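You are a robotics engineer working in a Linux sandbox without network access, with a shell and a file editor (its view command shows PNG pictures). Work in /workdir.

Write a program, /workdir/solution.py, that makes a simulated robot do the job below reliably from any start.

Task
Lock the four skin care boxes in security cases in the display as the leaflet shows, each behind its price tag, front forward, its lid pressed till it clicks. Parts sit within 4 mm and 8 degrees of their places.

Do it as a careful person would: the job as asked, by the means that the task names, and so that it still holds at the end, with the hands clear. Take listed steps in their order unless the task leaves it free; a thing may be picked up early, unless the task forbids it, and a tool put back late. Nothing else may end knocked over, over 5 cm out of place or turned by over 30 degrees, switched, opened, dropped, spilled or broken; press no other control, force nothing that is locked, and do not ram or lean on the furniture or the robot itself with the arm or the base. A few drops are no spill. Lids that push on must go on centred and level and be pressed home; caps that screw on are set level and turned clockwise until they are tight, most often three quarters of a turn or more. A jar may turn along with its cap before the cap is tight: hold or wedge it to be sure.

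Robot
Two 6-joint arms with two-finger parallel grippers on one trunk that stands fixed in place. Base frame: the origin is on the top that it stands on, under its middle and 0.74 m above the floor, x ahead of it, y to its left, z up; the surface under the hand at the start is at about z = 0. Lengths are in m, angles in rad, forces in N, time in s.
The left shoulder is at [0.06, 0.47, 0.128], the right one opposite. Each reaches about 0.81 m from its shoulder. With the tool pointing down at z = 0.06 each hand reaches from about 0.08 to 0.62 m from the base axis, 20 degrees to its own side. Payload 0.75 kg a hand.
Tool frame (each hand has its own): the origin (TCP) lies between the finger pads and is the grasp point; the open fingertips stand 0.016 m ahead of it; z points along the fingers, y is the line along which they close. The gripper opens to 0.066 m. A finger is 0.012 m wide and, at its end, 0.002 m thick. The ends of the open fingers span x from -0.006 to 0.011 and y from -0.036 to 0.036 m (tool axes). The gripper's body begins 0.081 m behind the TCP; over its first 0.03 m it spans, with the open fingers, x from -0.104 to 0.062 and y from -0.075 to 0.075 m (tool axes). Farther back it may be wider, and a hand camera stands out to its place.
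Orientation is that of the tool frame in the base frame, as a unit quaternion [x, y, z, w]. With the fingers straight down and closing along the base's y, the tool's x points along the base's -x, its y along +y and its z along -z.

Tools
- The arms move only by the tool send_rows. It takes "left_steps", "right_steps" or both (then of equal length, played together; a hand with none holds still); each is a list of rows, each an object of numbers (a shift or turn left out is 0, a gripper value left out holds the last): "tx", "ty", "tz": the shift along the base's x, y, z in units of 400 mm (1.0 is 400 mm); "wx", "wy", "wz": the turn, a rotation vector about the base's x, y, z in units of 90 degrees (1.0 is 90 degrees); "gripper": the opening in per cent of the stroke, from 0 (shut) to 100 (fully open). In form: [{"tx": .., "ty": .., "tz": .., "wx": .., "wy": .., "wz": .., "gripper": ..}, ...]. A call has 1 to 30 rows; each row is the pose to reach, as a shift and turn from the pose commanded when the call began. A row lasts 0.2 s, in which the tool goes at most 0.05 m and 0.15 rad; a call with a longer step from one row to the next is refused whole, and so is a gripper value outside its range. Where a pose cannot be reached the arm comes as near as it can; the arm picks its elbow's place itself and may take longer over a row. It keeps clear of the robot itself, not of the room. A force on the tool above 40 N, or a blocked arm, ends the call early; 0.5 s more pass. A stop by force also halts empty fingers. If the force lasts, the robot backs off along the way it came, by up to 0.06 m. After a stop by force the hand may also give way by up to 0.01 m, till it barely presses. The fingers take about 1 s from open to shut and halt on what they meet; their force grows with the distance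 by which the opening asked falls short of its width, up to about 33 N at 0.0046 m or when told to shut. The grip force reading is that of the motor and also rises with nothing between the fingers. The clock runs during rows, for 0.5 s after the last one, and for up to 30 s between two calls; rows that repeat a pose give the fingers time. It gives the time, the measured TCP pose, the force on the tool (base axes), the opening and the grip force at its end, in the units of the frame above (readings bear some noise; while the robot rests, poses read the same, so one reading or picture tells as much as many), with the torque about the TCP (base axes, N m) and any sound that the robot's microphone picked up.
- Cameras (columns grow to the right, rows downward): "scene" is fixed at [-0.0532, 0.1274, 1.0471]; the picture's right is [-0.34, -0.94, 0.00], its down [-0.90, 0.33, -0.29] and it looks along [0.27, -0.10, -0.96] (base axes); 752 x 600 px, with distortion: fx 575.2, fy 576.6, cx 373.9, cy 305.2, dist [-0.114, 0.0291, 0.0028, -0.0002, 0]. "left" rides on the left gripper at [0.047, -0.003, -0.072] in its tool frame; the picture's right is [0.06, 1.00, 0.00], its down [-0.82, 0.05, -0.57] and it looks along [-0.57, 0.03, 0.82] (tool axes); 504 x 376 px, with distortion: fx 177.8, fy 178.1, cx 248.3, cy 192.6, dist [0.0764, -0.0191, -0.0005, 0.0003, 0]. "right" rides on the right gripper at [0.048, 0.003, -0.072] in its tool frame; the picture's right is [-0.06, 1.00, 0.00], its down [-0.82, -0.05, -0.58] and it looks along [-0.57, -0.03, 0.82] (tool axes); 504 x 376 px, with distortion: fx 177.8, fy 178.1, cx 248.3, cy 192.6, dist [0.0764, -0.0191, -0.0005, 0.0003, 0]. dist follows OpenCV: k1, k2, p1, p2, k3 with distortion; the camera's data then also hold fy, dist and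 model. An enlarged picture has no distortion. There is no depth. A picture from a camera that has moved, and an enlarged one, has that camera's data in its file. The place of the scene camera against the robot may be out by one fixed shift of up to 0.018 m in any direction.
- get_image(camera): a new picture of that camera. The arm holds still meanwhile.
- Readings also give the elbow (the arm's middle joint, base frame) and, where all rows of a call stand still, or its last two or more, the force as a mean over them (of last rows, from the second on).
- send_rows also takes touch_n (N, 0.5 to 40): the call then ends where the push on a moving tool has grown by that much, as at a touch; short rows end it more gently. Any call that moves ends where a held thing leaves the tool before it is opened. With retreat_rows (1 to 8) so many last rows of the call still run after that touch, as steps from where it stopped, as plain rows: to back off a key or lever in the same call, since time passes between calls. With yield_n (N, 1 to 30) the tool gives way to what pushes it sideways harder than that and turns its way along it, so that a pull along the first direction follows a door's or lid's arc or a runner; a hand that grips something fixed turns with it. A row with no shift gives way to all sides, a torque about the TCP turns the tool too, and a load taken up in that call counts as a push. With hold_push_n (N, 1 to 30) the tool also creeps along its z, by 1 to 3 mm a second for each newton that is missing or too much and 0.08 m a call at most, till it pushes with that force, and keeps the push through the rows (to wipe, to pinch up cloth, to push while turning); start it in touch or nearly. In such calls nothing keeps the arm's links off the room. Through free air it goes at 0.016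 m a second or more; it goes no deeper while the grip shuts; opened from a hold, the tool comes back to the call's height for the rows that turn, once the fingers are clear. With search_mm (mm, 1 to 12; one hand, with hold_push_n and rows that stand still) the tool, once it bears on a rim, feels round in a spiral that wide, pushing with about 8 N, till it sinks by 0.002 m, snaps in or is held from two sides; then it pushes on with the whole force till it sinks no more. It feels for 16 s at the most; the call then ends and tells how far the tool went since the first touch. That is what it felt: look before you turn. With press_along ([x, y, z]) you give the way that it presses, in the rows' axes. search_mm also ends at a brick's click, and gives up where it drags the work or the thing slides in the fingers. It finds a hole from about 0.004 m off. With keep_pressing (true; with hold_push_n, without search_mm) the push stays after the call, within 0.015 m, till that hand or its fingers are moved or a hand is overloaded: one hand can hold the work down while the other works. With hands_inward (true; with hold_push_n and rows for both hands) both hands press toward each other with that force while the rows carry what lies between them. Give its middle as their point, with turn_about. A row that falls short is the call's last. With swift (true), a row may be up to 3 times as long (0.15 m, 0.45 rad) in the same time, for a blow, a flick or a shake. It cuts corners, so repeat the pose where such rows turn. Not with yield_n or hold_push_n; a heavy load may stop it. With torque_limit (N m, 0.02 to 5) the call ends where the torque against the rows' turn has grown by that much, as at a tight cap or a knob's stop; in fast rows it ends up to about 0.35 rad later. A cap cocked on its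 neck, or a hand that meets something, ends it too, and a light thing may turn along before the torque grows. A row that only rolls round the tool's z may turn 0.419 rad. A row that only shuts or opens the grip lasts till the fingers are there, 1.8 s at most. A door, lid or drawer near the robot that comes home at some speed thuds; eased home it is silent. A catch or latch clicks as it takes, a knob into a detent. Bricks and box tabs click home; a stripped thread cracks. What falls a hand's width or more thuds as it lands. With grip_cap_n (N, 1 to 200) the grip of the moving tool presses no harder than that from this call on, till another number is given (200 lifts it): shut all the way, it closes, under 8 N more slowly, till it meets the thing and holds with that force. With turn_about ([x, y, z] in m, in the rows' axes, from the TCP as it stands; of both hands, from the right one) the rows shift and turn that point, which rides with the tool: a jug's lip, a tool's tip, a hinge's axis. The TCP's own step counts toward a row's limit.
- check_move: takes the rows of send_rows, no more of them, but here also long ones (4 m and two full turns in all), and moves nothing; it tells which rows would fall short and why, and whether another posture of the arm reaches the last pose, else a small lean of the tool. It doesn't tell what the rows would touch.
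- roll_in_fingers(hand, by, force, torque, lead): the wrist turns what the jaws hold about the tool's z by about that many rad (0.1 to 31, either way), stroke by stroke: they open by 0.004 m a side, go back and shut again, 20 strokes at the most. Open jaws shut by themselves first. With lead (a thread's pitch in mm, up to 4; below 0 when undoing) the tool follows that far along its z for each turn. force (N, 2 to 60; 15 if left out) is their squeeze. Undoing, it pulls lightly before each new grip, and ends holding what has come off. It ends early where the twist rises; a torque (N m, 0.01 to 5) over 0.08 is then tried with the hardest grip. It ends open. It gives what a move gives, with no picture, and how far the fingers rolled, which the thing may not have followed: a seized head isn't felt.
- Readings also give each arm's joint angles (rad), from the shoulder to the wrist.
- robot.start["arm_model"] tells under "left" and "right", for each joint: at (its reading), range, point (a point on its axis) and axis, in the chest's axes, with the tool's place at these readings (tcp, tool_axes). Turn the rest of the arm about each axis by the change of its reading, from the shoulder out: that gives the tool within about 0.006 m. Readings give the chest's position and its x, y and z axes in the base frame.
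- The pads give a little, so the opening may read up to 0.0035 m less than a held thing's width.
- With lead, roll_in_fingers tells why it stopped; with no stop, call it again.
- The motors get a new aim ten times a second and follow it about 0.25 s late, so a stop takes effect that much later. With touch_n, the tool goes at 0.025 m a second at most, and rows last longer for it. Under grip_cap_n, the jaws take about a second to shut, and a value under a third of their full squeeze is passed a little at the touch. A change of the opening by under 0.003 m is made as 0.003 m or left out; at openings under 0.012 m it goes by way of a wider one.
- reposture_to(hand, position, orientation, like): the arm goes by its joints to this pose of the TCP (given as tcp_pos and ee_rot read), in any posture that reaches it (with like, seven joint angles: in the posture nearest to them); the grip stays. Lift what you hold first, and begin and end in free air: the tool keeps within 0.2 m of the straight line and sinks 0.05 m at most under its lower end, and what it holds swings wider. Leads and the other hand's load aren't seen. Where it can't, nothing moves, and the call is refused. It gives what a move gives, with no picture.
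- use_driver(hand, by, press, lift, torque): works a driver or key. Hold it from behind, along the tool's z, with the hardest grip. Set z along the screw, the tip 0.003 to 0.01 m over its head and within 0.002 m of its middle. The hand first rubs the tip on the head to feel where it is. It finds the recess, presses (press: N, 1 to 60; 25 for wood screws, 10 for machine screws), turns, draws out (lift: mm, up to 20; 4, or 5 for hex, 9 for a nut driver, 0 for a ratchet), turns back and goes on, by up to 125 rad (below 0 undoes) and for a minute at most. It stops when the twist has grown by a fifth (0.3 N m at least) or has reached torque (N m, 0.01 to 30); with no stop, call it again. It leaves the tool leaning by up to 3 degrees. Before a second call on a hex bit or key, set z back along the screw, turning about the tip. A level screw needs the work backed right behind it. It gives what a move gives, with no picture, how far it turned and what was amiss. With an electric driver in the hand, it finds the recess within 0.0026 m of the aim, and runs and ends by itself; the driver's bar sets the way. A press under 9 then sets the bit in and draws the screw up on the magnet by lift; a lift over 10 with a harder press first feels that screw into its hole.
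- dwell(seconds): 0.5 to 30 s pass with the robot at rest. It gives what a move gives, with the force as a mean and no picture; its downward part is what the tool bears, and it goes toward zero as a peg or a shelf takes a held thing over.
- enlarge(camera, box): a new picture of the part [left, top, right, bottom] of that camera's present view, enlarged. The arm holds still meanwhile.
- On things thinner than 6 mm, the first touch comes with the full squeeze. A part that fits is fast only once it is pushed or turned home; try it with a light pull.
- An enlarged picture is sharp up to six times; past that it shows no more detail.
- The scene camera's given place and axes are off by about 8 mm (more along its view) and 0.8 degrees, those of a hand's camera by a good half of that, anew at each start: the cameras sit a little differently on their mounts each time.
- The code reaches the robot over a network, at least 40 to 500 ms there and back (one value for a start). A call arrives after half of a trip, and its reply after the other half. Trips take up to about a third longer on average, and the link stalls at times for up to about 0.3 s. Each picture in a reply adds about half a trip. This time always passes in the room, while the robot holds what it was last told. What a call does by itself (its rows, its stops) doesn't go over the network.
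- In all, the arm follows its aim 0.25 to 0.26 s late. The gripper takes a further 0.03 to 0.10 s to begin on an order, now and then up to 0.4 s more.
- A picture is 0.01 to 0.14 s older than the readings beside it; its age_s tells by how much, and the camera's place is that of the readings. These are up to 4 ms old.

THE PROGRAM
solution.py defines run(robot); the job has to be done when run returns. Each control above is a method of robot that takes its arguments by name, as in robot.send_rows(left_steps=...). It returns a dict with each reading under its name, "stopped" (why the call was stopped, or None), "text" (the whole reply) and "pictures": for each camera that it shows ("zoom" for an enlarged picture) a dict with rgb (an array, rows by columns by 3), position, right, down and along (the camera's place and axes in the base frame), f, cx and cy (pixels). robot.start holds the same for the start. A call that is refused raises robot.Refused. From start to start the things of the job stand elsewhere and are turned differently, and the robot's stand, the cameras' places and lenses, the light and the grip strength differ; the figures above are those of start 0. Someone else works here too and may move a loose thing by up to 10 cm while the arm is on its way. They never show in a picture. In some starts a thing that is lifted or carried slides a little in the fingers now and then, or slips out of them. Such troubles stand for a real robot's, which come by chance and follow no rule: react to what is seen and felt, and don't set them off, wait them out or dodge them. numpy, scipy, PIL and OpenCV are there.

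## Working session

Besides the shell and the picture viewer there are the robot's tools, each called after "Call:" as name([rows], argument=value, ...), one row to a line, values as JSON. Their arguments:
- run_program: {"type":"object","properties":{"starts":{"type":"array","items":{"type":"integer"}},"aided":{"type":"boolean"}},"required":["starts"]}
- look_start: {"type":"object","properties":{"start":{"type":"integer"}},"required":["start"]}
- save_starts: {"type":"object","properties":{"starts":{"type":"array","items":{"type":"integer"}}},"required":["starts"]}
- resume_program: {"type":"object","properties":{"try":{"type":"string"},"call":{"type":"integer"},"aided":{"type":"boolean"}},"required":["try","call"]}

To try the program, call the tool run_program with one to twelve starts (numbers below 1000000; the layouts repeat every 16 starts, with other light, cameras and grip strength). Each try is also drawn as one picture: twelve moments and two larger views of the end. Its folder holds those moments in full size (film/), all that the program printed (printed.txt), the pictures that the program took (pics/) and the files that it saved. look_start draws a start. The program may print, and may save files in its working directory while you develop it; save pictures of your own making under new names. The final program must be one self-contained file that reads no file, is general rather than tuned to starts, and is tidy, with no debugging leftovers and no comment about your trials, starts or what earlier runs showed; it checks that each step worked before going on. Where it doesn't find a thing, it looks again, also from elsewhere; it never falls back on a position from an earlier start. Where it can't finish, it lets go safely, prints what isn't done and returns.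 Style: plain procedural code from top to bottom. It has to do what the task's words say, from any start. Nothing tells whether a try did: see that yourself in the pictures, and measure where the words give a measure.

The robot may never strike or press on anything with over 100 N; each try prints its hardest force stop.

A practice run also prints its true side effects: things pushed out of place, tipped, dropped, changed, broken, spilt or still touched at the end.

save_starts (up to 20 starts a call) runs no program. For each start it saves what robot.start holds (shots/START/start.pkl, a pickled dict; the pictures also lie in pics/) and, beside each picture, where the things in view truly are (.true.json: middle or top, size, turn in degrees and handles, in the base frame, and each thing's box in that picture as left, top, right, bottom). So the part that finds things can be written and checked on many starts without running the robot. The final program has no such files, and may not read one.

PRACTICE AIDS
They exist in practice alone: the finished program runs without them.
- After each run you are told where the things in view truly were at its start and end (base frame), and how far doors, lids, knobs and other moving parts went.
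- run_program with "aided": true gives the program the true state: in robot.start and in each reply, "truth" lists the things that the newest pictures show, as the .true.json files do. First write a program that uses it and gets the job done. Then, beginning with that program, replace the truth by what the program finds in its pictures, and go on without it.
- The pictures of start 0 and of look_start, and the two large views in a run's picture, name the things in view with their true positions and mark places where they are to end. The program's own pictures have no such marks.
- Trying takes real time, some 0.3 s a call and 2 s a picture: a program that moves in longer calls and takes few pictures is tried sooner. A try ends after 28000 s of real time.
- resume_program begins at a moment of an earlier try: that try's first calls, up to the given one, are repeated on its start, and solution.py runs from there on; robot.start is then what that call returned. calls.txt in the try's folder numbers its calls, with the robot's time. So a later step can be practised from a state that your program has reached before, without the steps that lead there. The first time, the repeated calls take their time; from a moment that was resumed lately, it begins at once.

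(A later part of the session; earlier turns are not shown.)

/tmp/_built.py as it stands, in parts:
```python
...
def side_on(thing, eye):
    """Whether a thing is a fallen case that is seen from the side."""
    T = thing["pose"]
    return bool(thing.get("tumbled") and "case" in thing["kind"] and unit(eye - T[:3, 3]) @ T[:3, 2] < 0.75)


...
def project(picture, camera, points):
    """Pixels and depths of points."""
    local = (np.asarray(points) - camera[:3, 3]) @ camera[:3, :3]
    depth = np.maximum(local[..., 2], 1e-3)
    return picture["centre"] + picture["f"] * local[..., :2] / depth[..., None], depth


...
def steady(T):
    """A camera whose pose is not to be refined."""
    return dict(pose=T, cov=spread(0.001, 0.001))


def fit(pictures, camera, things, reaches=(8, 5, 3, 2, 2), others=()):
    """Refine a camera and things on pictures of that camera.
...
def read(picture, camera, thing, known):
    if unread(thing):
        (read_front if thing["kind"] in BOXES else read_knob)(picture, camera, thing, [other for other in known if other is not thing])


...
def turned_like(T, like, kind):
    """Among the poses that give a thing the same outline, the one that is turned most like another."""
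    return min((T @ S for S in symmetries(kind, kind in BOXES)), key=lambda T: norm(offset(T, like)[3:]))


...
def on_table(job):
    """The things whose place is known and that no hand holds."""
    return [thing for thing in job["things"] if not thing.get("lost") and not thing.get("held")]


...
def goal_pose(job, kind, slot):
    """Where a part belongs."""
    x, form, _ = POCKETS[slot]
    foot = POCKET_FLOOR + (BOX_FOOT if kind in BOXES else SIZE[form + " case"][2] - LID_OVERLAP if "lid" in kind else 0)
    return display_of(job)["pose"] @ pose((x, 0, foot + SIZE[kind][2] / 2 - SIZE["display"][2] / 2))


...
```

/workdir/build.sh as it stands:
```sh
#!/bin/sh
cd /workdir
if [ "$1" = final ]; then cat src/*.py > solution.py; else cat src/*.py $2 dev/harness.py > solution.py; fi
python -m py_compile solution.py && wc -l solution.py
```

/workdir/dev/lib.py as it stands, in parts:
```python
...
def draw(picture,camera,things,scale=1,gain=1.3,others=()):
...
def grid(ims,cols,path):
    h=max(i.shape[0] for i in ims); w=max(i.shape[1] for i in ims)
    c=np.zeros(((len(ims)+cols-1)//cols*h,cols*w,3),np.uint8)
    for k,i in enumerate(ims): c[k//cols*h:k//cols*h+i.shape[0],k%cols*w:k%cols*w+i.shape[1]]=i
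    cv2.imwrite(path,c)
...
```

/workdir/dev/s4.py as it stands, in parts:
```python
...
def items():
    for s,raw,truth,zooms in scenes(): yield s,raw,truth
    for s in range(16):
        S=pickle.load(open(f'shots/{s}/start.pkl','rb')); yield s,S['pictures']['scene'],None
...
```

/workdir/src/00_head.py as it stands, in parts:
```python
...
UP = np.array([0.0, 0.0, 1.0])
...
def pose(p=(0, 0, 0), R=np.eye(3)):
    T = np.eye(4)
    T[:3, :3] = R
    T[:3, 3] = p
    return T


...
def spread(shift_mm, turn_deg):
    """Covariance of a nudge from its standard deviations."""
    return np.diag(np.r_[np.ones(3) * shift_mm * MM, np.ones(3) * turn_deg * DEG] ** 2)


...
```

Call:
resume_program(try="038_start126", call=386, aided=true)

```text
start 126: the program crashed; ended at 396 s after 0 calls; force stops 0; side effects: none; picture: runs/039_start126/film.png
truly, at the start (base frame, m): tall security case middle [0.279, 0.293, 0.043], turned -75.0 degrees; serum box middle [0.043, -0.187, 0.049], turned -111.0 degrees; wide security case middle [0.285, 0.131, 0.025], turned 52.0 degrees; night cream box middle [0.23, -0.367, 0.031], turned -106.0 degrees; wide security case middle [0.324, -0.15, 0.025], turned -77.0 degrees; day cream box middle [0.304, 0.024, 0.031], turned -75.0 degrees; tall security case middle [0.256, -0.251, 0.043], turned -98.0 degrees; sun fluid box middle [0.369, 0.295, 0.049], turned 120.0 degrees; tall lock lid middle [0.197, 0.184, 0.017], turned -103.0 degrees; wide lock lid middle [0.096, 0.286, 0.017], turned -70.0 degrees; wide lock lid middle [0.052, -0.327, 0.017], turned -76.0 degrees; tall lock lid middle [0.285, -0.474, 0.017], turned -113.0 degrees; security case leaflet middle [0.518, -0.087, 0.133], turned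 -79.0 degrees
truly, at the end (base frame, m): tall security case middle [0.165, 0.076, 0.051], turned 180.0 degrees; serum box middle [0.164, 0.075, 0.061], turned -90.0 degrees; wide security case middle [0.165, 0.004, 0.033], turned -90.0 degrees; night cream box middle [0.166, 0.003, 0.043], turned -90.0 degrees; wide security case middle [0.166, -0.083, 0.033], turned -90.0 degrees; day cream box middle [0.166, -0.082, 0.043], turned -90.0 degrees; tall security case middle [0.166, -0.151, 0.056], turned 90.0 degrees; sun fluid box middle [0.165, -0.144, 0.063], turned -90.0 degrees; tall lock lid middle [0.197, 0.184, 0.017], turned -103.0 degrees; wide lock lid middle [0.165, 0.004, 0.067], turned -90.0 degrees; wide lock lid middle [0.302, -0.081, 0.035], turned 90.0 degrees; tall lock lid middle [0.285, -0.474, 0.017], turned -113.0 degrees; security case leaflet middle [0.518, -0.087, 0.133], turned -79.0 degrees
Traceback (most recent call last):
  File "solution.py", line 2273, in run
    R=_Rec(robot)
  File "solution.py", line 2168, in __init__
    def __init__(s,r): s._r=r; s.start=r.start; s.Refused=r.Refused; s.n=0; s.moves=[]; s.truth=None; s.asked=0; s.drop=None; s.rng=np.random.default_rng(int(r.start['pictures']['scene']['rgb'][::7,::7].sum())+SEED); s.drops=0
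                                                                                                                                                              ~~~~~~~~~~~~~~~~~~~^^^^^^^^^
KeyError: 'scene'
```

```bash
cd /workdir && python - <<'E'
s=open('dev/harness.py').read()
s=s.replace("int(r.start['pictures']['scene']['rgb'][::7,::7].sum())+SEED","int(sum(p['rgb'][::7,::7].sum() for k,p in r.start.get('pictures',{}).items() if k=='scene'))+SEED")
open('dev/harness.py','w').write(s)
E
./build.sh dev dev/x_res.py
```

```text
2278 solution.py
```

Call:
resume_program(try="038_start126", call=386, aided=true)

```text
start 126: the program ran to its end; ended at 2020 s after 622 calls; force stops 0; side effects: none; picture: runs/040_start126/film.png
truly, at the start (base frame, m): tall security case middle [0.279, 0.293, 0.043], turned -75.0 degrees; serum box middle [0.043, -0.187, 0.049], turned -111.0 degrees; wide security case middle [0.285, 0.131, 0.025], turned 52.0 degrees; night cream box middle [0.23, -0.367, 0.031], turned -106.0 degrees; wide security case middle [0.324, -0.15, 0.025], turned -77.0 degrees; day cream box middle [0.304, 0.024, 0.031], turned -75.0 degrees; tall security case middle [0.256, -0.251, 0.043], turned -98.0 degrees; sun fluid box middle [0.369, 0.295, 0.049], turned 120.0 degrees; tall lock lid middle [0.197, 0.184, 0.017], turned -103.0 degrees; wide lock lid middle [0.096, 0.286, 0.017], turned -70.0 degrees; wide lock lid middle [0.052, -0.327, 0.017], turned -76.0 degrees; tall lock lid middle [0.285, -0.474, 0.017], turned -113.0 degrees; security case leaflet middle [0.518, -0.087, 0.133], turned -79.0 degrees
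truly, at the end (base frame, m): tall security case middle [0.166, 0.077, 0.051], turned 180.0 degrees; serum box middle [0.164, 0.076, 0.061], turned -90.0 degrees; wide security case middle [0.165, 0.004, 0.033], turned -90.0 degrees; wide security case middle [0.166, -0.083, 0.033], turned -90.0 degrees; day cream box middle [0.166, -0.082, 0.043], turned -90.0 degrees; tall security case middle [0.165, -0.15, 0.056], turned 90.0 degrees; sun fluid box middle [0.165, -0.143, 0.063], turned -90.0 degrees; tall lock lid middle [0.166, 0.077, 0.103], turned 90.0 degrees; wide lock lid middle [0.165, 0.004, 0.067], turned -90.0 degrees; wide lock lid middle [0.34, -0.18, 0.017], turned -90.0 degrees; tall lock lid middle [0.285, -0.474, 0.017], turned -113.0 degrees; shelf divider middle [0.235, -0.9, 0.037], turned -90.0 degrees; shelf divider middle [0.235, -0.942, 0.037], turned -90.0 degrees; shelf divider middle [0.235, -0.984, 0.037], turned -90.0 degrees
CRASH ion.py", line 1247, in enlarged
    return prepare(job["robot"].enlarge(camera="scene", box=[int(v) for v in np.r_[uv - half, uv + half]])["pictures"]["zoom"])
  File "solution.py", line 2173, in call
    if s.n-s.asked>LIMIT or s.asked>1500: raise RuntimeError('call limit')
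RuntimeError: call limit
6 troubles ['it is not seen which way round the sun fluid is', 'it is not seen which way round the sun fluid is', 'the fingers did not close on the sun fluid', 'the fingers did not close on the sun fluid']
```

```bash
cd /workdir && cut -c1-250 runs/040_start126/log.txt | grep -v "cross\|VISIT" | head -90
```

```text
  FITS1 sun fluid 9s m0.61 z45 t33a err[  5   5 -18]/38 | m0.58 z73 t50a err[ 0  0 10]/38 | m0.49 z53 t47a err[  5   3 -10]/38
  L001 #18 t=427 r ok 0.3s arm[ -0.7  -1.0  -2.3 | 0.09 -0.05 -0.01] d:0.70/145 s:0.83/16 dc:0.58/14 wl:0.66/31 tl:0.99/14 wc:0.82/8 tc:0.47/27
  FOUND sun fluid [ 0.165 -0.143  0.061] m0.73 z61 t36a err[ 0  1 -2]/38 slot None
  FITS2 tall case 16s 
SURVEY #26 26.6s d(165,-40,13) s(164,77,61) nc(166,3,43) dc(166,-85,43) sf~(165,-143,61) tl(287,-476,17) wl(165,4,67) tl(197,186,17) wl~(300,-80,35) wc(166,-84,33) tc(166,-157,51)!missed wc(165,4,33) tc(165,77,51) []
  L002 #29 t=463 r ok 0.3s arm[ -0.2  -0.3   1.7 |-0.34 -0.21 -0.08] d:0.68/146 s:0.60/16 dc:0.93/12 sf:0.87/41 wl:0.54/59 wc:1.00/13 tc:0.09/22
  FITS3 tall case 17s 
SURVEY #39 17.2s d(165,-40,13) s(164,77,61) nc(166,3,43) dc(166,-81,43) sf~(165,-143,61) tl(287,-476,17) wl(165,4,67) tl(197,186,17) wl~(300,-80,35) wc(166,-84,33) tc(166,-157,51)!lost wc(165,4,33) tc(165,77,51) ['tall case']
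  L003 #42 t=501 r ok 0.3s arm[ -0.0   0.4   0.4 | 0.04 -0.03  0.13] d:0.69/144 s:0.53/16 dc:0.92/12 sf:0.88/41 wl:0.54/58 wc:1.00/13 tc:1.00/10
  L004 #47 t=520 l ok 0.1s arm[ -0.6  -0.4  -0.3 |-0.20  0.01 -0.11] d:0.71/65 s:0.70/24 wl:0.72/39 tl:0.97/24 wl:1.00/27 tc:1.00/10
  L005 #49 t=525 l ok 0.0s arm[  0.2   0.1   0.1 | 0.03  0.04  0.11] d:0.80/9 tl:0.85/14 tl:0.93/8 wl:1.00/22
  L006 #51 t=529 l ok 0.2s arm[ -1.2  -1.0  -1.2 |-0.01 -0.57 -0.12] d:0.68/70 s:0.60/23 sf:0.25/13 tl:0.82/13 wl:0.75/16 tl:1.00/30 wl:1.00/20
  L007 #53 t=532 l ok 0.1s arm[  1.5  -0.4   0.8 | 0.18 -0.15 -0.04] d:0.66/48 s:0.75/20 sf:0.20/11 tl:0.71/11 wl:0.74/7 tl:0.84/22 wl:1.00/18
  L008 #55 t=537 l ok 0.1s arm[ -0.5   0.9  -0.1 |-0.01 -0.02 -0.13] d:0.65/158 s:0.70/30 dc:0.95/13 wl:0.56/61 tl:1.00/53 wc:1.00/8 tc:1.00/19
  L009 #60 t=556 r ok 0.2s arm[  1.4   0.7   0.0 |-0.04  0.46  0.21] d:0.66/79 dc:0.77/17 sf:0.94/28 wl:0.78/33 wl:0.82/39 wc:1.00/10
  L010 #63 t=566 r ok 0.1s arm[  0.2  -0.1   0.9 | 0.06 -0.20 -0.07] d:0.50/30 tl:0.93/24
  L011 #65 t=569 r ok 0.0s arm[ -0.8  -0.0  -0.7 |-0.12 -0.09 -0.08] tl:1.00/31
  L012 #67 t=572 r ok 0.0s arm[  1.0  -0.0  -1.2 | 0.16  0.11 -0.01] tl:1.00/47
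  L013 #70 t=583 r ok 0.2s arm[ -1.5  -1.1   1.0 |-0.16 -0.32 -0.20] d:0.64/176 s:0.54/14 dc:0.96/19 sf:0.85/43 wl:0.69/72 wc:1.00/14 tc:1.00/9
  L014 #73 t=592 r ok 0.1s arm[  0.4   0.2   0.1 | 0.08  0.14  0.18] d:0.89/136 dc:0.96/23 sf:0.87/39 tl:1.00/22 wl:0.98/15 wl:1.00/17 wc:1.00/17
  L015 #77 t=607 l ok 0.1s arm[  0.2   0.1   0.4 |-0.02  0.41  0.29] d:0.81/63 s:0.74/14 dc:0.77/13 sf:0.92/15 wl:0.67/34 tl:0.97/37 wl:0.98/19
  L016 #79 t=610 l ok 0.1s arm[ -0.4  -0.8  -0.3 | 0.01 -0.21 -0.15] d:0.73/67 s:0.69/21 dc:0.68/9 sf:0.91/13 wl:0.81/20 tl:1.00/26 wl:1.00/22
  L017 #81 t=613 l ok 0.3s arm[  0.2   0.2  -0.4 |-0.08 -0.07 -0.15] d:0.69/62 s:0.61/23 dc:0.69/10 sf:0.25/12 wl:0.68/19 tl:1.00/29 tc:0.92/7
  L018 #83 t=618 l FAIL 0.0s arm[ -0.1   0.1   0.4 | 0.06  0.09  0.12] 
  L019 #85 t=623 l ok 0.1s arm[ -0.1   0.3  -1.5 | 0.01 -0.17  0.10] d:0.87/95 s:0.66/19 wl:0.95/8 tl:1.00/54 wl:1.00/24 tc:0.89/8
  L020 #89 t=638 r ok 0.2s arm[  0.4   0.3  -0.0 | 0.02 -0.01  0.13] d:0.51/67 dc:0.28/7 sf:0.81/38 wl:1.00/33 wc:1.00/9
  L021 #91 t=642 r ok 0.0s arm[ -0.1  -0.3   0.1 |-0.06  0.16  0.00] tl:0.97/33
  L022 #93 t=646 r ok 0.0s arm[ -0.0   0.5  -0.2 | 0.08 -0.01 -0.09] tl:0.96/32
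  L023 #95 t=650 r ok 0.0s arm[  0.0  -0.2  -1.7 | 0.00  0.13  0.04] tl:1.00/50
  L024 #97 t=654 r ok 0.1s arm[  0.2  -0.4   1.8 |-0.08  0.04 -0.03] d:0.89/102 dc:0.91/23 sf:0.86/37 tl:1.00/22 wl:0.93/33 wl:0.94/11 wc:1.00/16
  L025 #101 t=671 l ok 0.1s arm[  0.2  -1.3   0.6 |-0.01  0.04 -0.11] d:0.90/129 dc:0.78/32 sf:1.00/27 tl:1.00/21 wl:0.85/59 wl:0.98/25 wc:1.00/31
  L026 #105 t=687 r ok 0.1s arm[ -0.5   0.5  -1.2 | 0.19  0.04 -0.16] d:0.82/136 s:0.92/16 sf:0.95/47 wl:0.62/29 tl:0.86/12 wl:1.00/15 tc:1.00/8
  L027 #107 t=691 r ok 0.1s arm[  1.1  -0.5   1.0 |-0.16 -0.08 -0.07] d:0.86/82 dc:0.94/8 sf:0.95/40 tl:0.94/8 wl:0.96/61 wc:1.00/10
  L028 #110 t=700 r ok 0.1s arm[ -0.6   0.3  -0.4 |-0.13  0.07  0.07] d:0.77/78 dc:0.93/7 sf:0.92/40 wl:0.83/28 wc:1.00/9
  L029 #112 t=705 r ok 0.1s arm[ -0.1  -0.1  -0.4 | 0.15 -0.21  0.09] d:0.81/110 s:0.75/18 dc:0.63/13 sf:0.91/44 wl:0.64/32 tl:0.94/14 wc:1.00/8
  L030 #114 t=709 r ok 0.3s arm[  0.9   0.8   0.7 |-0.18  0.18  0.04] d:0.60/134 s:0.91/11 dc:0.61/16 sf:0.98/36 wl:0.49/55 wl:1.00/27 wc:1.00/13
  L031 #117 t=718 r ok 0.1s arm[ -0.8  -1.3  -0.2 | 0.04 -0.01 -0.07] d:0.65/77 dc:0.74/14 sf:0.95/43 wl:0.97/19 wl:0.93/28 wc:1.00/10
  L032 #120 t=726 r ok 0.1s arm[  0.6   1.1   0.1 |-0.13 -0.05 -0.19] d:0.67/109 s:0.74/11 dc:0.81/20 sf:0.92/32 wl:0.66/81 wl:1.00/50 wc:1.00/18
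  L033 #123 t=734 r ok 0.1s arm[ -0.8  -0.7   0.1 | 0.16  0.10 -0.02] d:0.79/103 s:0.68/18 dc:0.69/12 sf:0.95/43 wl:0.72/33 wl:0.94/36 wc:1.00/8
  L034 #125 t=738 r ok 0.1s arm[  0.5   0.1   0.3 |-0.02 -0.23  0.21] d:0.71/86 s:0.79/6 dc:0.61/13 sf:0.97/43 wl:0.96/26 wl:0.87/46 wc:1.00/9
  L035 #128 t=747 r ok 0.1s arm[  0.2   0.2  -0.9 |-0.01  0.18 -0.05] d:0.85/132 dc:0.60/13 sf:0.91/36 tl:1.00/23 wl:0.76/57 wl:1.00/14 wc:1.00/13
  L036 #130 t=751 r ok 0.1s arm[ -0.4  -0.3  -0.2 |-0.07 -0.19 -0.05] d:0.84/146 dc:0.80/27 sf:1.00/23 tl:1.00/20 wl:0.45/61 wl:0.96/31 wc:1.00/27
  L037 #133 t=759 r ok 0.1s arm[ -0.3  -0.2   0.1 | 0.18  0.14 -0.10] d:0.80/131 s:0.90/15 sf:0.96/38 wl:0.49/27 tl:0.95/11 wl:1.00/13 wc:0.93/10
  L038 #135 t=763 r ok 0.1s arm[  0.8   0.3   1.0 |-0.01 -0.00  0.08] d:0.79/96 dc:0.86/10 sf:0.94/32 tl:0.98/37 wl:0.86/50 wc:1.00/9
  L039 #138 t=771 r ok 0.1s arm[ -0.7  -0.1  -0.4 |-0.18  0.10  0.10] d:0.82/90 dc:0.94/8 sf:0.93/33 tl:1.00/9 wl:0.87/28 wc:0.93/9
  TROUBLE it is not seen which way round the sun fluid is
  FITS4 tall case 23s 
SURVEY #149 22.8s d(165,-40,13) s(165,76,61) nc(166,3,43) dc(166,-82,43) sf~(165,-144,63) tl(285,-476,17) wl(165,5,67) tl(197,185,16) wl~(302,-81,35) wc(166,-83,33) tc(166,-157,51)!lost wc(165,4,33) tc(165,77,51) ['tall case']
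  L040 #152 t=814 r ok 0.4s arm[ -0.1   0.1   0.6 | 0.07 -0.31 -0.06] d:0.67/146 s:0.71/15 dc:0.92/12 sf:0.85/42 wl:0.56/59 wc:1.00/14 tc:1.00/10
  L041 #157 t=833 l ok 0.1s arm[ -0.0   0.7   0.8 |-0.06  0.05  0.07] d:0.74/64 s:0.69/24 wl:0.73/38 tl:0.98/24 wl:0.98/28 tc:0.93/10
  L042 #159 t=838 l ok 0.1s arm[  0.1  -0.1   0.3 | 0.00  0.09 -0.03] d:0.79/10 sf:0.91/4 tl:0.86/14 tl:1.00/7 wl:1.00/23
  L043 #161 t=842 l ok 0.2s arm[  0.0  -0.6  -0.9 | 0.04 -0.27 -0.11] d:0.70/70 s:0.58/23 sf:0.30/13 tl:0.80/13 wl:0.77/16 tl:0.98/29 wl:1.00/21
  L044 #163 t=845 l ok 0.2s arm[  0.9  -0.0   0.6 |-0.04 -0.04 -0.07] d:0.67/48 s:0.73/20 sf:0.34/11 tl:0.78/11 wl:0.65/7 tl:0.83/22 wl:1.00/18
  L045 #165 t=851 l ok 0.2s arm[ -0.6   1.1  -0.4 | 0.04 -0.02  0.08] d:0.66/157 s:0.76/30 dc:0.95/13 wl:0.54/62 tl:1.00/53 wc:1.00/7 tc:1.00/19
  L046 #170 t=869 r ok 0.2s arm[  0.8   0.4  -0.1 |-0.20  0.19  0.12] d:0.69/78 dc:0.78/16 sf:0.93/29 wl:0.82/31 wl:0.78/39 wc:1.00/10
  L047 #173 t=880 r ok 0.1s arm[  0.0  -0.3   0.3 | 0.21 -0.10 -0.06] d:0.61/30 tl:0.95/23
  L048 #175 t=883 r ok 0.0s arm[ -0.7  -0.1  -0.5 |-0.09 -0.00 -0.03] tl:1.00/30
  L049 #177 t=886 r ok 0.0s arm[  0.5  -0.1  -0.9 |-0.03  0.15 -0.03] tl:1.00/47
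  L050 #180 t=896 r ok 0.2s arm[ -1.2   0.0   1.2 |-0.08 -0.46 -0.02] d:0.65/176 s:0.62/14 dc:0.97/19 sf:0.84/44 wl:0.69/72 wc:1.00/14 tc:1.00/9
  L051 #183 t=905 r ok 0.1s arm[  0.4  -0.5  -0.3 | 0.18  0.33  0.13] d:0.91/159 dc:0.48/23 sf:0.85/40 tl:1.00/23 wl:0.95/15 wl:0.95/18 wc:1.00/17
  L052 #187 t=920 l ok 0.1s arm[  0.5  -0.0   0.7 |-0.03  0.27  0.17] d:0.82/63 s:0.77/14 dc:0.78/13 sf:0.91/16 wl:0.70/34 tl:1.00/35 wl:1.00/19
  L053 #189 t=923 l ok 0.1s arm[ -0.6  -0.7  -0.5 | 0.04 -0.07 -0.01] d:0.73/67 s:0.72/21 dc:0.67/9 sf:0.94/13 wl:0.83/21 tl:1.00/26 wl:1.00/23
  L054 #191 t=926 l ok 0.3s arm[  0.1   0.3  -0.4 |-0.08 -0.13 -0.29] d:0.70/63 s:0.60/23 dc:0.73/10 sf:0.25/12 wl:0.69/18 tl:1.00/29 tc:0.96/7
  L055 #193 t=931 l FAIL 0.0s arm[  0.1  -0.0   0.4 | 0.06  0.07  0.16] 
  L056 #195 t=937 l ok 0.1s arm[ -0.1   0.3  -1.2 |-0.03 -0.12  0.11] d:0.87/95 s:0.59/18 wl:0.85/9 tl:1.00/54 wl:0.95/25 tc:1.00/8
  L057 #199 t=952 r ok 0.2s arm[  0.3   0.8  -0.2 |-0.08 -0.13  0.15] d:0.53/69 dc:0.42/7 sf:0.75/38 wl:1.00/33 wc:1.00/8
  L058 #201 t=955 r ok 0.0s arm[ -0.2  -0.4   0.1 | 0.08  0.13 -0.13] tl:0.99/32
  L059 #203 t=958 r ok 0.0s arm[ -0.0   0.2  -0.0 |-0.05  0.03 -0.03] tl:0.95/31
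  L060 #205 t=963 r ok 0.0s arm[  0.3  -0.3  -1.5 |-0.01  0.06  0.01] tl:1.00/50
  L061 #207 t=967 r ok 0.1s arm[ -0.2  -0.2   1.6 | 0.15  0.16 -0.03] d:0.86/102 dc:0.92/23 sf:0.85/35 tl:1.00/22 wl:0.95/31 wl:1.00/11 wc:1.00/17
  L062 #211 t=984 l ok 0.1s arm[  0.2  -0.8   0.7 | 0.05 -0.01 -0.02] d:0.87/128 dc:0.81/32 sf:1.00/28 tl:1.00/21 wl:0.85/59 wl:1.00/24 wc:1.00/31
  L063 #215 t=999 r ok 0.1s arm[ -0.0   1.0  -1.0 | 0.11 -0.09 -0.31] d:0.82/136 s:0.90/16 sf:0.95/47 wl:0.59/29 tl:0.89/11 wl:1.00/15 tc:1.00/8
  L064 #217 t=1003 r ok 0.1s arm[  0.8  -0.8   1.1 |-0.16  0.12  0.19] d:0.79/84 dc:0.94/8 sf:0.95/40 tl:1.00/9 wl:0.96/61 wc:1.00/10
  L065 #220 t=1012 r ok 0.1s arm[ -0.6   0.0  -0.6 |-0.16 -0.07  0.01] d:0.75/80 dc:0.93/8 sf:0.93/40 wl:0.84/28 wc:1.00/9
  L066 #222 t=1017 r ok 0.2s arm[ -0.1   0.3  -0.3 | 0.32 -0.26  0.16] d:0.78/109 s:0.73/18 dc:0.67/12 sf:0.90/43 wl:0.63/32 tl:0.99/15 wc:1.00/8
  L067 #224 t=1021 r ok 0.3s arm[  0.8   0.0   0.7 |-0.33  0.10 -0.17] d:0.57/136 s:0.92/12 dc:0.67/14 sf:0.98/36 wl:0.52/56 wl:1.00/27 wc:0.94/14
  L068 #227 t=1029 r ok 0.1s arm[ -0.9  -0.5  -0.3 |-0.04  0.10  0.08] d:0.66/77 dc:0.75/14 sf:0.95/43 wl:0.97/20 wl:0.92/28 wc:1.00/10
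  L069 #230 t=1037 r ok 0.1s arm[  0.7   0.6   0.0 | 0.00  0.02 -0.12] d:0.66/110 s:0.69/11 dc:0.82/19 sf:0.93/32 wl:0.68/81 wl:1.00/51 wc:0.96/18
  L070 #233 t=1045 r ok 0.1s arm[ -0.9  -0.6   0.0 | 0.12  0.02 -0.02] d:0.78/102 s:0.61/22 dc:0.74/12 sf:0.93/44 wl:0.72/33 wl:0.94/36 wc:1.00/8
  L071 #235 t=1049 r ok 0.1s arm[  0.5   0.1   0.4 |-0.02 -0.15  0.13] d:0.72/84 s:0.78/5 dc:0.62/13 sf:0.94/43 wl:0.98/25 wl:0.86/47 wc:1.00/9
  L072 #238 t=1058 r ok 0.1s arm[  0.3   0.0  -0.8 |-0.06  0.17 -0.05] d:0.86/132 dc:0.64/12 sf:0.92/35 tl:1.00/23 wl:0.76/58 wl:1.00/13 wc:1.00/11
  L073 #240 t=1062 r ok 0.1s arm[ -0.4   0.1  -0.6 |-0.09 -0.25 -0.07] d:0.84/147 dc:0.80/27 sf:1.00/23 tl:1.00/20 wl:0.48/61 wl:0.95/30 wc:1.00/27
  L074 #243 t=1070 r ok 0.1s arm[ -0.3   0.2   0.5 | 0.38  0.18 -0.02] d:0.81/132 s:0.93/14 sf:0.95/38 wl:0.50/27 tl:0.98/11 wl:1.00/13 wc:0.94/10
  L075 #245 t=1075 r ok 0.1s arm[  0.8  -0.3   0.7 |-0.24  0.11  0.10] d:0.80/96 dc:0.89/9 sf:0.94/33 tl:1.00/34 wl:0.87/51 wc:1.00/9
  L076 #248 t=1083 r ok 0.1s arm[ -0.2   0.2  -0.2 |-0.07 -0.06  0.01] d:0.82/95 dc:0.93/7 sf:0.93/33 tl:0.95/11 wl:0.87/29 wc:1.00/8
  TROUBLE it is not seen which way round the sun fluid is
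  FITS5 tall case 20s 
SURVEY #259 20.2s d(165,-40,13) s(164,75,61) nc(166,3,43) dc(166,-82,43) sf~(165,-144,63) tl(285,-477,17) wl(165,5,67) tl(197,185,16) wl~(303,-81,35) wc(166,-83,33) tc(166,-157,51)!lost wc(165,4,33) tc(165,77,51) ['tall case']
  L077 #262 t=1123 r ok 0.3s arm[ -0.5  -0.0   0.6 | 0.05 -0.18 -0.01] d:0.67/144 s:0.56/18 dc:0.93/12 sf:0.87/41 wl:0.54/57 wc:1.00/13 tc:1.00/10
  L078 #267 t=1142 l ok 0.1s arm[ -0.1   0.7   1.1 |-0.15  0.14 -0.01] d:0.74/65 s:0.71/24 wl:0.71/39 tl:0.97/23 wl:0.96/27 tc:0.95/10
```

View /workdir/runs/040_start126/film.png

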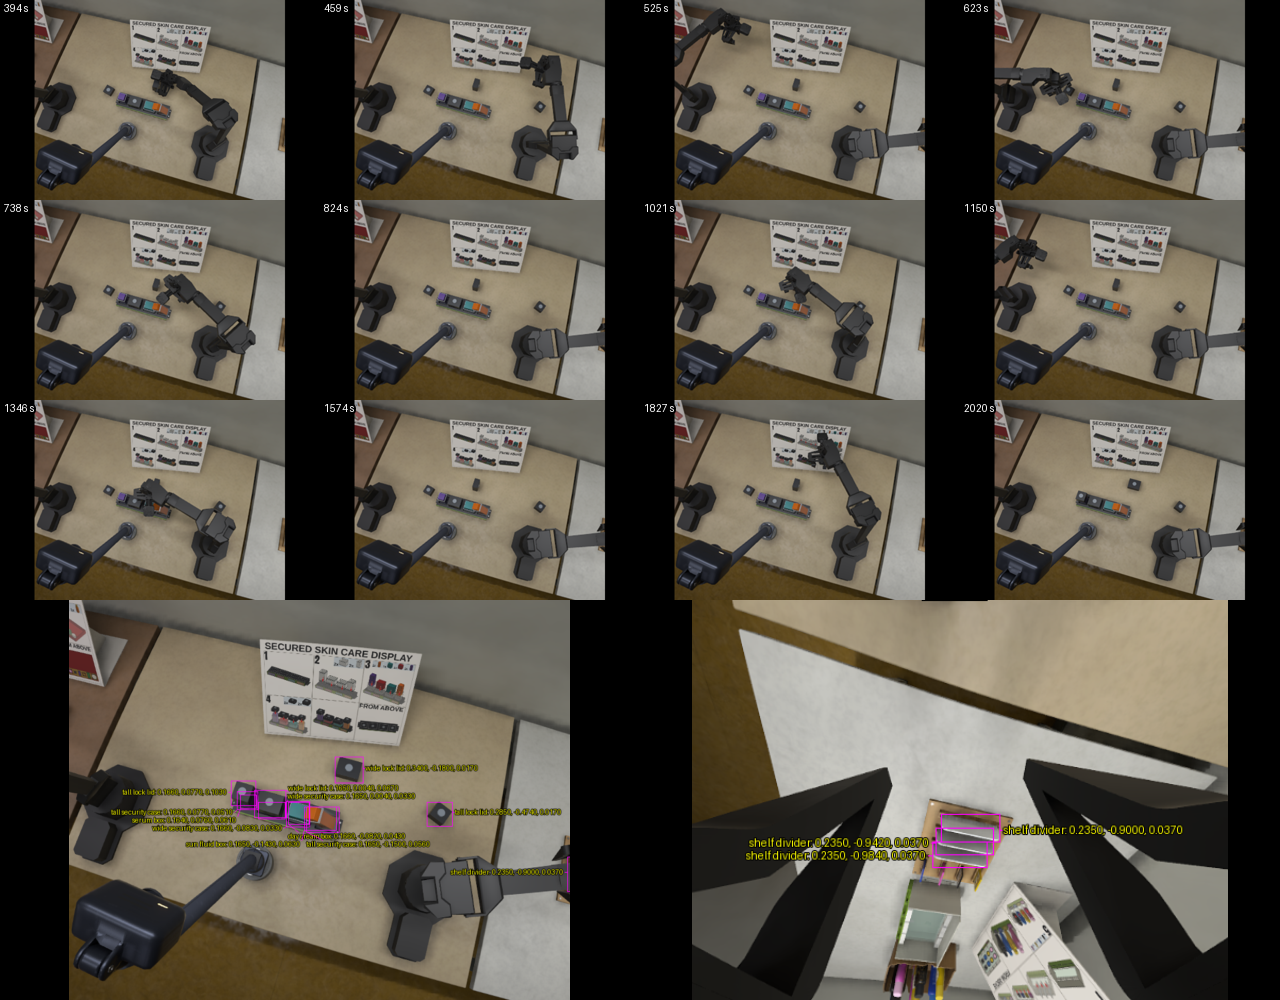

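```bash
cd /workdir && cat > dev/q3.py <<'E'
exec(open('/workdir/dev/lib.py').read())
ims=[]
for k in (2,3,13,24,26,30,32,36):
    st,hand,P,focus,truth=pickle.load(open('/workdir/runs/040_start126/looks/%03d.pkl'%k,'rb')); P['rgb']=P['rgb'].astype(np.float32)
    job=pickle.loads(pickle.load(open('/workdir/runs/040_start126/looks/%03d.pkl'%(k+1),'rb'))[0])
    box=[t for t in job['things'] if t['kind']=='sun fluid'][0]
    T=turned_like(box['pose'],goal_pose(job,'sun fluid',3),'sun fluid')
    case=dict(kind='tall case',tumbled=True,pose=T@pose(UP*(0.043-0.049-0.004)),cov=spread(2,3))
    eye=job[hand]['eye']['pose']
    new=fit([P],steady(eye),[case],(5,3,2,2),on_table(job))[1][0]
    print(k,new['pose'][:3,3],new['support'],new['seen'],side_on(new,eye[:3,3]),[(t['centre'],t.get('tilt')) for t in truth if t['name']=='tall security case'])
    im=draw(P,eye,[new],3,others=on_table(job)); uv=project(P,eye,new['pose'][:3,3])[0]*3
    ims.append(cv2.getRectSubPix(im,(400,400),tuple(map(float,uv))))
grid(ims,4,'/tmp/a.jpg')
E
python dev/q3.py; sed -n 1,233p src/25_search.py
```

```text
2 [ 0.166 -0.151  0.054] 0.8873876443724087 42.10935677043842 True [([0.165, 0.076, 0.051], 0), ([0.166, -0.151, 0.056], 38)]
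3 [ 0.167 -0.151  0.056] 0.8908048596276015 42.79170713515022 True [([0.165, 0.076, 0.051], 0), ([0.166, -0.151, 0.056], 38)]
13 [ 0.166 -0.151  0.055] 0.7955647276013429 27.633338902598137 False [([0.165, 0.076, 0.051], 0), ([0.166, -0.151, 0.056], 38)]
24 [ 0.165 -0.152  0.057] 0.9553533513161114 24.692958244776158 False [([0.165, 0.076, 0.051], 0), ([0.166, -0.151, 0.056], 38)]
26 [ 0.165 -0.151  0.056] 1 28.870590564009966 True [([0.165, 0.076, 0.051], 0), ([0.166, -0.151, 0.056], 38)]
30 [ 0.165 -0.152  0.057] 0.8411605882117376 23.30041891631808 False [([0.165, 0.076, 0.051], 0), ([0.166, -0.151, 0.056], 38)]
32 [ 0.166 -0.15   0.056] 0.8352025990940959 24.93969409012463 False [([0.165, 0.076, 0.051], 0), ([0.166, -0.151, 0.056], 38)]
36 [ 0.166 -0.152  0.058] 0.9747634938041161 29.33719648406159 False [([0.165, 0.076, 0.051], 0), ([0.166, -0.151, 0.056], 38)]


# ---------------------------------------------------------------- searching a picture for things

COUNT = {"leaflet": 1, "display": 1, "serum": 1, "night cream": 1, "day cream": 1, "sun fluid": 1,
         "tall lid": 2, "wide lid": 2, "tall case": 2, "wide case": 2}
# A material's hue, how far it may stray, and its least and greatest lightness, all against the table's colour.
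MATERIAL = {"leaflet": ((0.90, 0.97, 1.13), 0.1, 0.95, 3.0), "display": ((0.87, 0.95, 1.18), 0.25, 0.05, 0.75),
            "serum": ((0.80, 0.70, 1.50), 0.25, 0.15, 1.6), "night cream": ((1.77, 0.54, 0.69), 0.33, 0.15, 1.6),
            "day cream": ((0.40, 1.16, 1.45), 0.33, 0.15, 1.6), "sun fluid": ((1.60, 0.94, 0.46), 0.33, 0.15, 1.6),
            "lid": ((0.87, 0.95, 1.18), 0.25, 0.05, 0.75), "knob": ((0.82, 0.95, 1.23), 0.13, 0.7, 1.6),
            "case": ((0.85, 0.96, 1.19), 0.13, 0.5, 1.3)}
CELL = 4 * MM
TABLE = np.stack(np.meshgrid(np.arange(-0.08, 0.84, CELL), np.arange(-0.62, 0.62, CELL), [0.0], indexing="ij"), axis=-1)[:, :, 0]
# The robot's own feet on the table: middle and radius.
FEET = (((0.0, 0.0), 0.05), ((0.06, 0.47), 0.1), ((0.06, -0.47), 0.1))


def material_of(kind):
    return kind if kind in MATERIAL else kind.split()[1]


def resting(shift_mm, turn_deg):
    """Covariance of a thing that rests on something level."""
    return spread(np.array([shift_mm, shift_mm, 0.15]), np.array([0.05, 0.05, turn_deg]))


def table_colour(picture, camera):
    """The commonest colour where the table should show, dark ones left aside."""
    uv, depth = project(picture, camera, TABLE[25:140:4, 35:-35:4])
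    colours = np.log(np.maximum(pixels_at(picture["rgb"], uv)[in_view(picture, uv) & (depth > 0.02)], 1))
    if len(colours) < 20:
        return np.array([130.0, 118.0, 96.0])
    light = colours.mean(axis=1, keepdims=True)
    marks = np.c_[(colours - light) / 0.05, light / 0.3][light[:, 0] > np.percentile(light, 80) - 0.9]
    near = norm(marks[:, None] - marks) < 1
    middle = np.median(marks[near[near.sum(axis=1).argmax()]], axis=0)
    return np.exp(middle[:3] * 0.05 + middle[3] * 0.3)


def likeness(picture, camera, material, points):
    """How much the picture shows this material at these points, from 0 to 1."""
    if "table" not in picture:
        picture["table"] = table_colour(picture, camera)
    hue, stray, dim, bright = MATERIAL[material]
    uv, depth = project(picture, camera, points)
    colour = np.maximum(pixels_at(picture["rgb"], uv), 1) / picture["table"]
    light = colour.mean(axis=-1)
    alike = np.exp(-(norm(colour / light[..., None] - hue) / stray) ** 4)
    return alike * np.clip(np.minimum(light - dim, bright - light) / 0.1 + 0.5, 0, 1) * in_view(picture, uv) * (depth > 0.02)


def blurred(grid, width):
    return cv2.GaussianBlur(grid, (0, 0), width / CELL, borderType=cv2.BORDER_CONSTANT)


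def footprint(kind, T):
    """Weights on the table's cells round a thing's middle: for those under it, and against those just beside it."""
    ticks = np.arange(-50, 51) * CELL
    beyond = (np.abs(np.stack(np.meshgrid(ticks, ticks, indexing="ij"), axis=-1) @ T[:2, :2]) - SIZE[kind][:2] / 2).max(axis=-1)
    under, beside = beyond < 0, (beyond > 8 * MM) & (beyond < 28 * MM)
    return under / under.sum() - beside / beside.sum()


def seeds(picture, camera, kind, known, fallen):
    """Places where a patch of this kind's material shows.  An upright lid is told by its knob, the display by its footprint."""
    material, width = material_of(kind), np.sqrt(SIZE[kind][:2].prod())
    height = solid_blocks([dict(kind=kind, pose=stances(kind, False)[0])])[0][0][2, 3]
    points = TABLE + UP * (SIZE[kind][2] if material == "lid" else height)
    alike = likeness(picture, camera, material, points)
    shown = in_view(picture, project(picture, camera, points)[0])
    tested = shown & ((alike > 0.05) | (material == "display"))
    shown[tested] = ~hidden(camera[:3, 3], points[tested] + 0.02 * (points[tested] - camera[:3, 3]), solid_blocks(known), 3 * MM)
    for middle, radius in FEET:
        shown[norm(TABLE[..., :2] - middle) < radius] = False
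    alike = alike * shown
    merits = [blurred(alike, 0.3 * width) - 0.7 * blurred(alike, 0.9 * width)]
    if material == "lid":
        hole = cv2.morphologyEx(alike, cv2.MORPH_CLOSE, np.ones((8, 8), np.uint8), borderValue=0) - alike
        merits = [blurred(hole * likeness(picture, camera, "knob", points), 8 * MM)] + merits * fallen
    if material == "display":
        merits = [np.max([cv2.filter2D(alike - 0.5 * shown, -1, footprint(kind, T), borderType=cv2.BORDER_CONSTANT)
                          for T in stances(kind, False)[::2]], axis=0)]
    places, span = [], 2 * int(0.4 * width / CELL) + 1
    for merit in merits:
        peaks = np.argwhere((merit >= cv2.dilate(merit, np.ones((span, span), np.uint8))) & (merit > 0.1))
        for i, j in sorted(peaks, key=lambda at: -merit[at[0], at[1]])[:4 if kind in MATERIAL else 12]:
            patch = alike * (norm(points - points[i, j]) < 1.2 * SIZE[kind].max())
            point = np.tensordot(patch, points) / patch.sum() if kind in BOXES else points[i, j]
            places.append(sighted(picture, camera, project(picture, camera, point)[0], height))
    return places


def stances(kind, fallen):
    """The ways in which a thing can rest on the table."""
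    size = SIZE[kind]
    if kind == "leaflet":
        return [pose(UP * 0.135, rot_z(a * DEG) @ rot_x(60 * DEG)) for a in range(-130, -49, 5)]
    if kind == "display":
        return [pose(UP * size[2] / 2, rot_z(a * DEG)) for a in range(-130, -49, 5)]
    square = size[0] == size[1]
    ways = [(np.eye(3), size[2], 90 if square else 180)]
    if fallen:
        round_about = 180 if kind in BOXES else 360
        ways += [(rot_x(90 * DEG), size[1], round_about)] + [(rot_y(90 * DEG), size[0], round_about)] * (not square)
        ways += [(rot_x(180 * DEG), size[2], ways[0][2])] * (kind not in BOXES)
    return [pose(UP * height / 2, rot_z(a * DEG) @ R) for R, height, turn in ways for a in range(0, turn, 15)]


def filled(picture, camera, thing, known):
    """How much of a thing's opaque body shows its material."""
    T, size = solid_blocks([thing])[0]
    points = place(T, np.array(list(itertools.product((-0.35, 0, 0.35), repeat=3))) * size)
    points = points[in_view(picture, project(picture, camera, points)[0]) & ~hidden(camera[:3, 3], points, solid_blocks(known))]
    return likeness(picture, camera, material_of(thing["kind"]), points[None]).mean() if len(points) else 0.0


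def best_near(picture, camera, kind, seed, known, fallen):
    """The pose near a seed in which a thing of this kind fits the picture best."""
    eye = camera["pose"]
    uv, depth = project(picture, eye, seed)
    radius = {"display": 0.03, "leaflet": 0.13}.get(kind, 12 * MM + 0.22 * SIZE[kind].max()) * picture["f"] / depth
    guesses = []
    for T in stances(kind, fallen):
        body = solid_blocks([dict(kind=kind, pose=T)])[0][0][:3, 3]
        edges = visible_edges(picture, eye, dict(kind=kind, pose=shifted(T, sighted(picture, eye, uv, body[2]) - body)), known)
        for shift, score in best_shifts(picture, [edges], radius, max(1, round(radius / 11)), 2):
            guesses.append((score, shifted(T, sighted(picture, eye, uv + shift, body[2]) - body)))
    fits = []
    first = int(np.clip(0.3 * radius, 3, 9))
    for _, T in sorted(guesses, key=lambda guess: -guess[0])[:6 if fallen or kind in ("display", "leaflet") else 3]:
        refined, (thing,) = fit([picture], camera, [dict(kind=kind, pose=T, cov=resting(30, 20))], (first, first // 2 + 1, 2, 2), known)
        merit = thing["support"] * min(1, 0.4 + filled(picture, refined["pose"], thing, known)) * min(1, thing["seen"] / 8)
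        middle = sighted(picture, eye, project(picture, refined["pose"], thing["pose"][:3, 3])[0], T[2, 3])
        fits.append(dict(thing, merit=merit, pose=pose(middle, thing["pose"][:3, :3]), cov=resting(10, 5)))
    return max(fits, key=lambda thing: thing["merit"], default=None)


def sighted(picture, camera, uv, height):
    """The point at this height that a pixel shows."""
    ray = camera[:3, :3] @ np.r_[uv - picture["centre"], picture["f"]]
    return camera[:3, 3] + ray * (height - camera[2, 3]) / min(ray[2], -1e-3)


def overlap(a, b):
    """Whether two things would stand in each other."""
    return clearance([pose()], bounds([a]), bounds([b])) < -6 * MM


def search(picture, camera, wanted, known, least, fallen=False):
    """Look all over a picture for the wanted kinds (one entry a thing); those that fit with more than the least merit come back."""
    wanted, found = list(wanted), []
    for material in MATERIAL:
        kinds = [kind for kind in COUNT if kind in wanted and material_of(kind) == material]
        others = list(known) + found
        places = seeds(picture, camera["pose"], kinds[0], others, fallen) if kinds else []
        options = [best_near(picture, camera, kind, seed, others, fallen) for seed in places for kind in kinds]
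        for thing in sorted(filter(None, options), key=lambda thing: -thing["merit"]):
            if thing["merit"] > least and thing["kind"] in wanted and not any(overlap(thing, o) for o in list(known) + found):
                wanted.remove(thing["kind"])
                found.append(thing)
    return found


# ---------------------------------------------------------------- reading a box's front and a lid's top

# Bands of light print on a face: from and to in shares of its height, counted from the top, and strength.
PRINT_BACK = ((0.11, 0.56, 0.25), (0.63, 0.91, 1.0))
PRINT_FRONT = {"serum": ((0.31, 0.43, 0.4), (0.55, 0.62, 1.0), (0.75, 0.81, 0.3)),
               "sun fluid": ((0.31, 0.43, 0.3), (0.49, 0.67, 1.0), (0.75, 0.81, 0.25)),
               "night cream": ((0.28, 0.41, 0.6), (0.45, 0.72, 1.0), (0.75, 0.8, 0.3)),
               "day cream": ((0.28, 0.41, 0.7), (0.45, 0.72, 0.9), (0.75, 0.8, 0.3))}
INK = {"serum": (0.3, 0.7, 0), "night cream": (0, 0.6, 0.4), "day cream": (0.9, 0.1, 0), "sun fluid": (0, 0.3, 0.7)}


def symmetries(kind, tumbled=False):
    """The turns that map a thing's outline on itself."""
    turns = [rot_z(a * DEG) for a in range(0, 360, 90 if SIZE[kind][0] == SIZE[kind][1] else 180)]
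    return [pose(R=R) for R in turns + [R @ rot_x(np.pi) for R in turns] * tumbled]


def print_match(picture, camera, kind, T, bands, known):
    """How well the face of a box towards its -y shows these bands of print between plain margins; 0 where it isn't seen well."""
    share = np.linspace(0.06, 0.95, 60)
    across, down = np.meshgrid(np.linspace(-0.45, 0.45, 19), share)
    points = place(T, np.stack([across, np.full_like(down, -0.5), 0.5 - down], axis=-1) * SIZE[kind])
    uv = project(picture, camera, points)[0]
    slant = -T[:3, 1] @ unit(camera[:3, 3] - points[30, 9])
    per_mm = np.array([uv[30, -1] - uv[30, 0], uv[-1, 9] - uv[0, 9]]) * MM / (0.9 * SIZE[kind][[0, 2], None])
    clear = in_view(picture, uv).ravel() & ~hidden(camera[:3, 3], points.reshape(-1, 3), bounds(known), MM)
    if slant < 0.1 or clear.mean() < 0.97 or abs(np.linalg.det(per_mm)) < 0.3 * norm(per_mm).max():
        return 0.0
    ink, pattern = pixels_at(picture["rgb"], uv) @ INK[kind], sum(level * ((share > a) & (share < b)) for a, b, level in bands)
    profiles = np.c_[ink[:, 3:-3].mean(axis=1), ink[:, [0, -1]].mean(axis=1), np.convolve(pattern, np.hanning(6), "same")]
    trend = np.vander(share, 2)
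    seen, margins, wanted = (profiles - trend @ np.linalg.lstsq(trend, profiles, rcond=None)[0]).T
    return seen @ unit(wanted) / np.sqrt(seen @ seen + margins @ margins + 1.2 ** 2 * len(seen))


def read_front(picture, camera, thing, others):
    """Turn a box's frame so that its printed front lies towards -y, if the picture tells.  It counts as read once two views agree."""
    kind = thing["kind"]
    poses = [thing["pose"] @ S for S in symmetries(kind, thing.get("tumbled", False))]
    scores = np.array([print_match(picture, camera, kind, T, PRINT_FRONT[kind], others)
                       + print_match(picture, camera, kind, T @ pose(R=rot_z(np.pi)), PRINT_BACK, others) for T in poses])
    second, best = np.sort(scores)[-2:]
    if best > 0.58 and best - second > 0.25:
        T, before = poses[scores.argmax()], thing.get("views", []) if scores.argmax() == 0 else []
        views = before + [place(inverse(T), camera[:3, 3])]
        thing.update(pose=T, views=views, read=norm(views[-1] - views).max() > 0.05)


def read_knob(picture, camera, thing, others):
    """Turn a lid's frame so that its knob lies towards +z, if the picture tells."""
    T, top = thing["pose"], SIZE[thing["kind"]][2] / 2
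    sight = unit(camera[:3, 3] - T[:3, 3])
    away, facing = sorted([T, T @ pose(-UP * LID_KNOB, rot_x(np.pi))], key=lambda T: T[:3, 2] @ sight)
    points = place(facing, np.r_[circle(0, 0, top, 6 * MM, 8), circle(0, 0, top - LID_KNOB, 17 * MM, 8)])
    uv = project(picture, camera, points)[0]
    if facing[:3, 2] @ sight > 0.35 and in_view(picture, uv).all() and not hidden(camera[:3, 3], points, solid_blocks(others), MM).any():
        knob, face = (pixels_at(picture["rgb"], uv.reshape(2, 8, 2)) @ LIGHT + 3)
        true = facing if np.sort(knob / face)[2] > 1.25 else away
        thing.update(pose=shifted(true, UP * (T[2, 3] - true[2, 3])), read=True)


def unread(thing):
    """Whether a thing's outline leaves open which way round it is."""
    return not thing.get("read") and (thing["kind"] in BOXES or "lid" in thing["kind"] and thing.get("tumbled", False))


def read(picture, camera, thing, known):
    if unread(thing):
        (read_front if thing["kind"] in BOXES else read_knob)(picture, camera, thing, [other for other in known if other is not thing])
```

View /tmp/a.jpg

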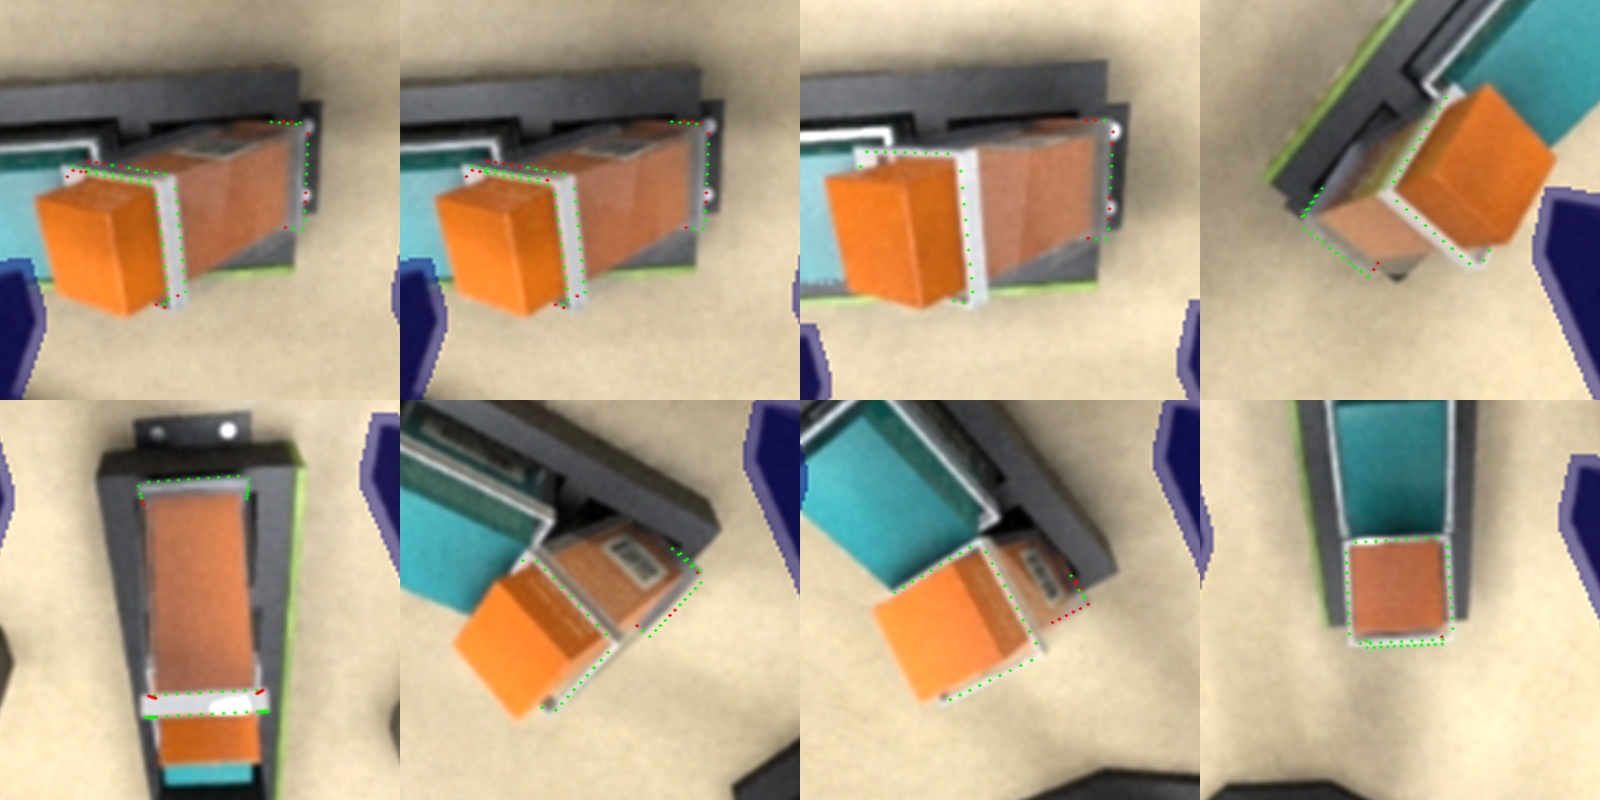

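```bash
cd /workdir && ./build.sh final && cp solution.py /tmp/final_v8.py && printf '\n\nINJECT=0.17; MOST_DROPS=2; LIMIT=1000\n' > dev/x_inj.py && ./build.sh dev dev/x_inj.py
```

```text
2133 solution.py
2268 solution.py
```

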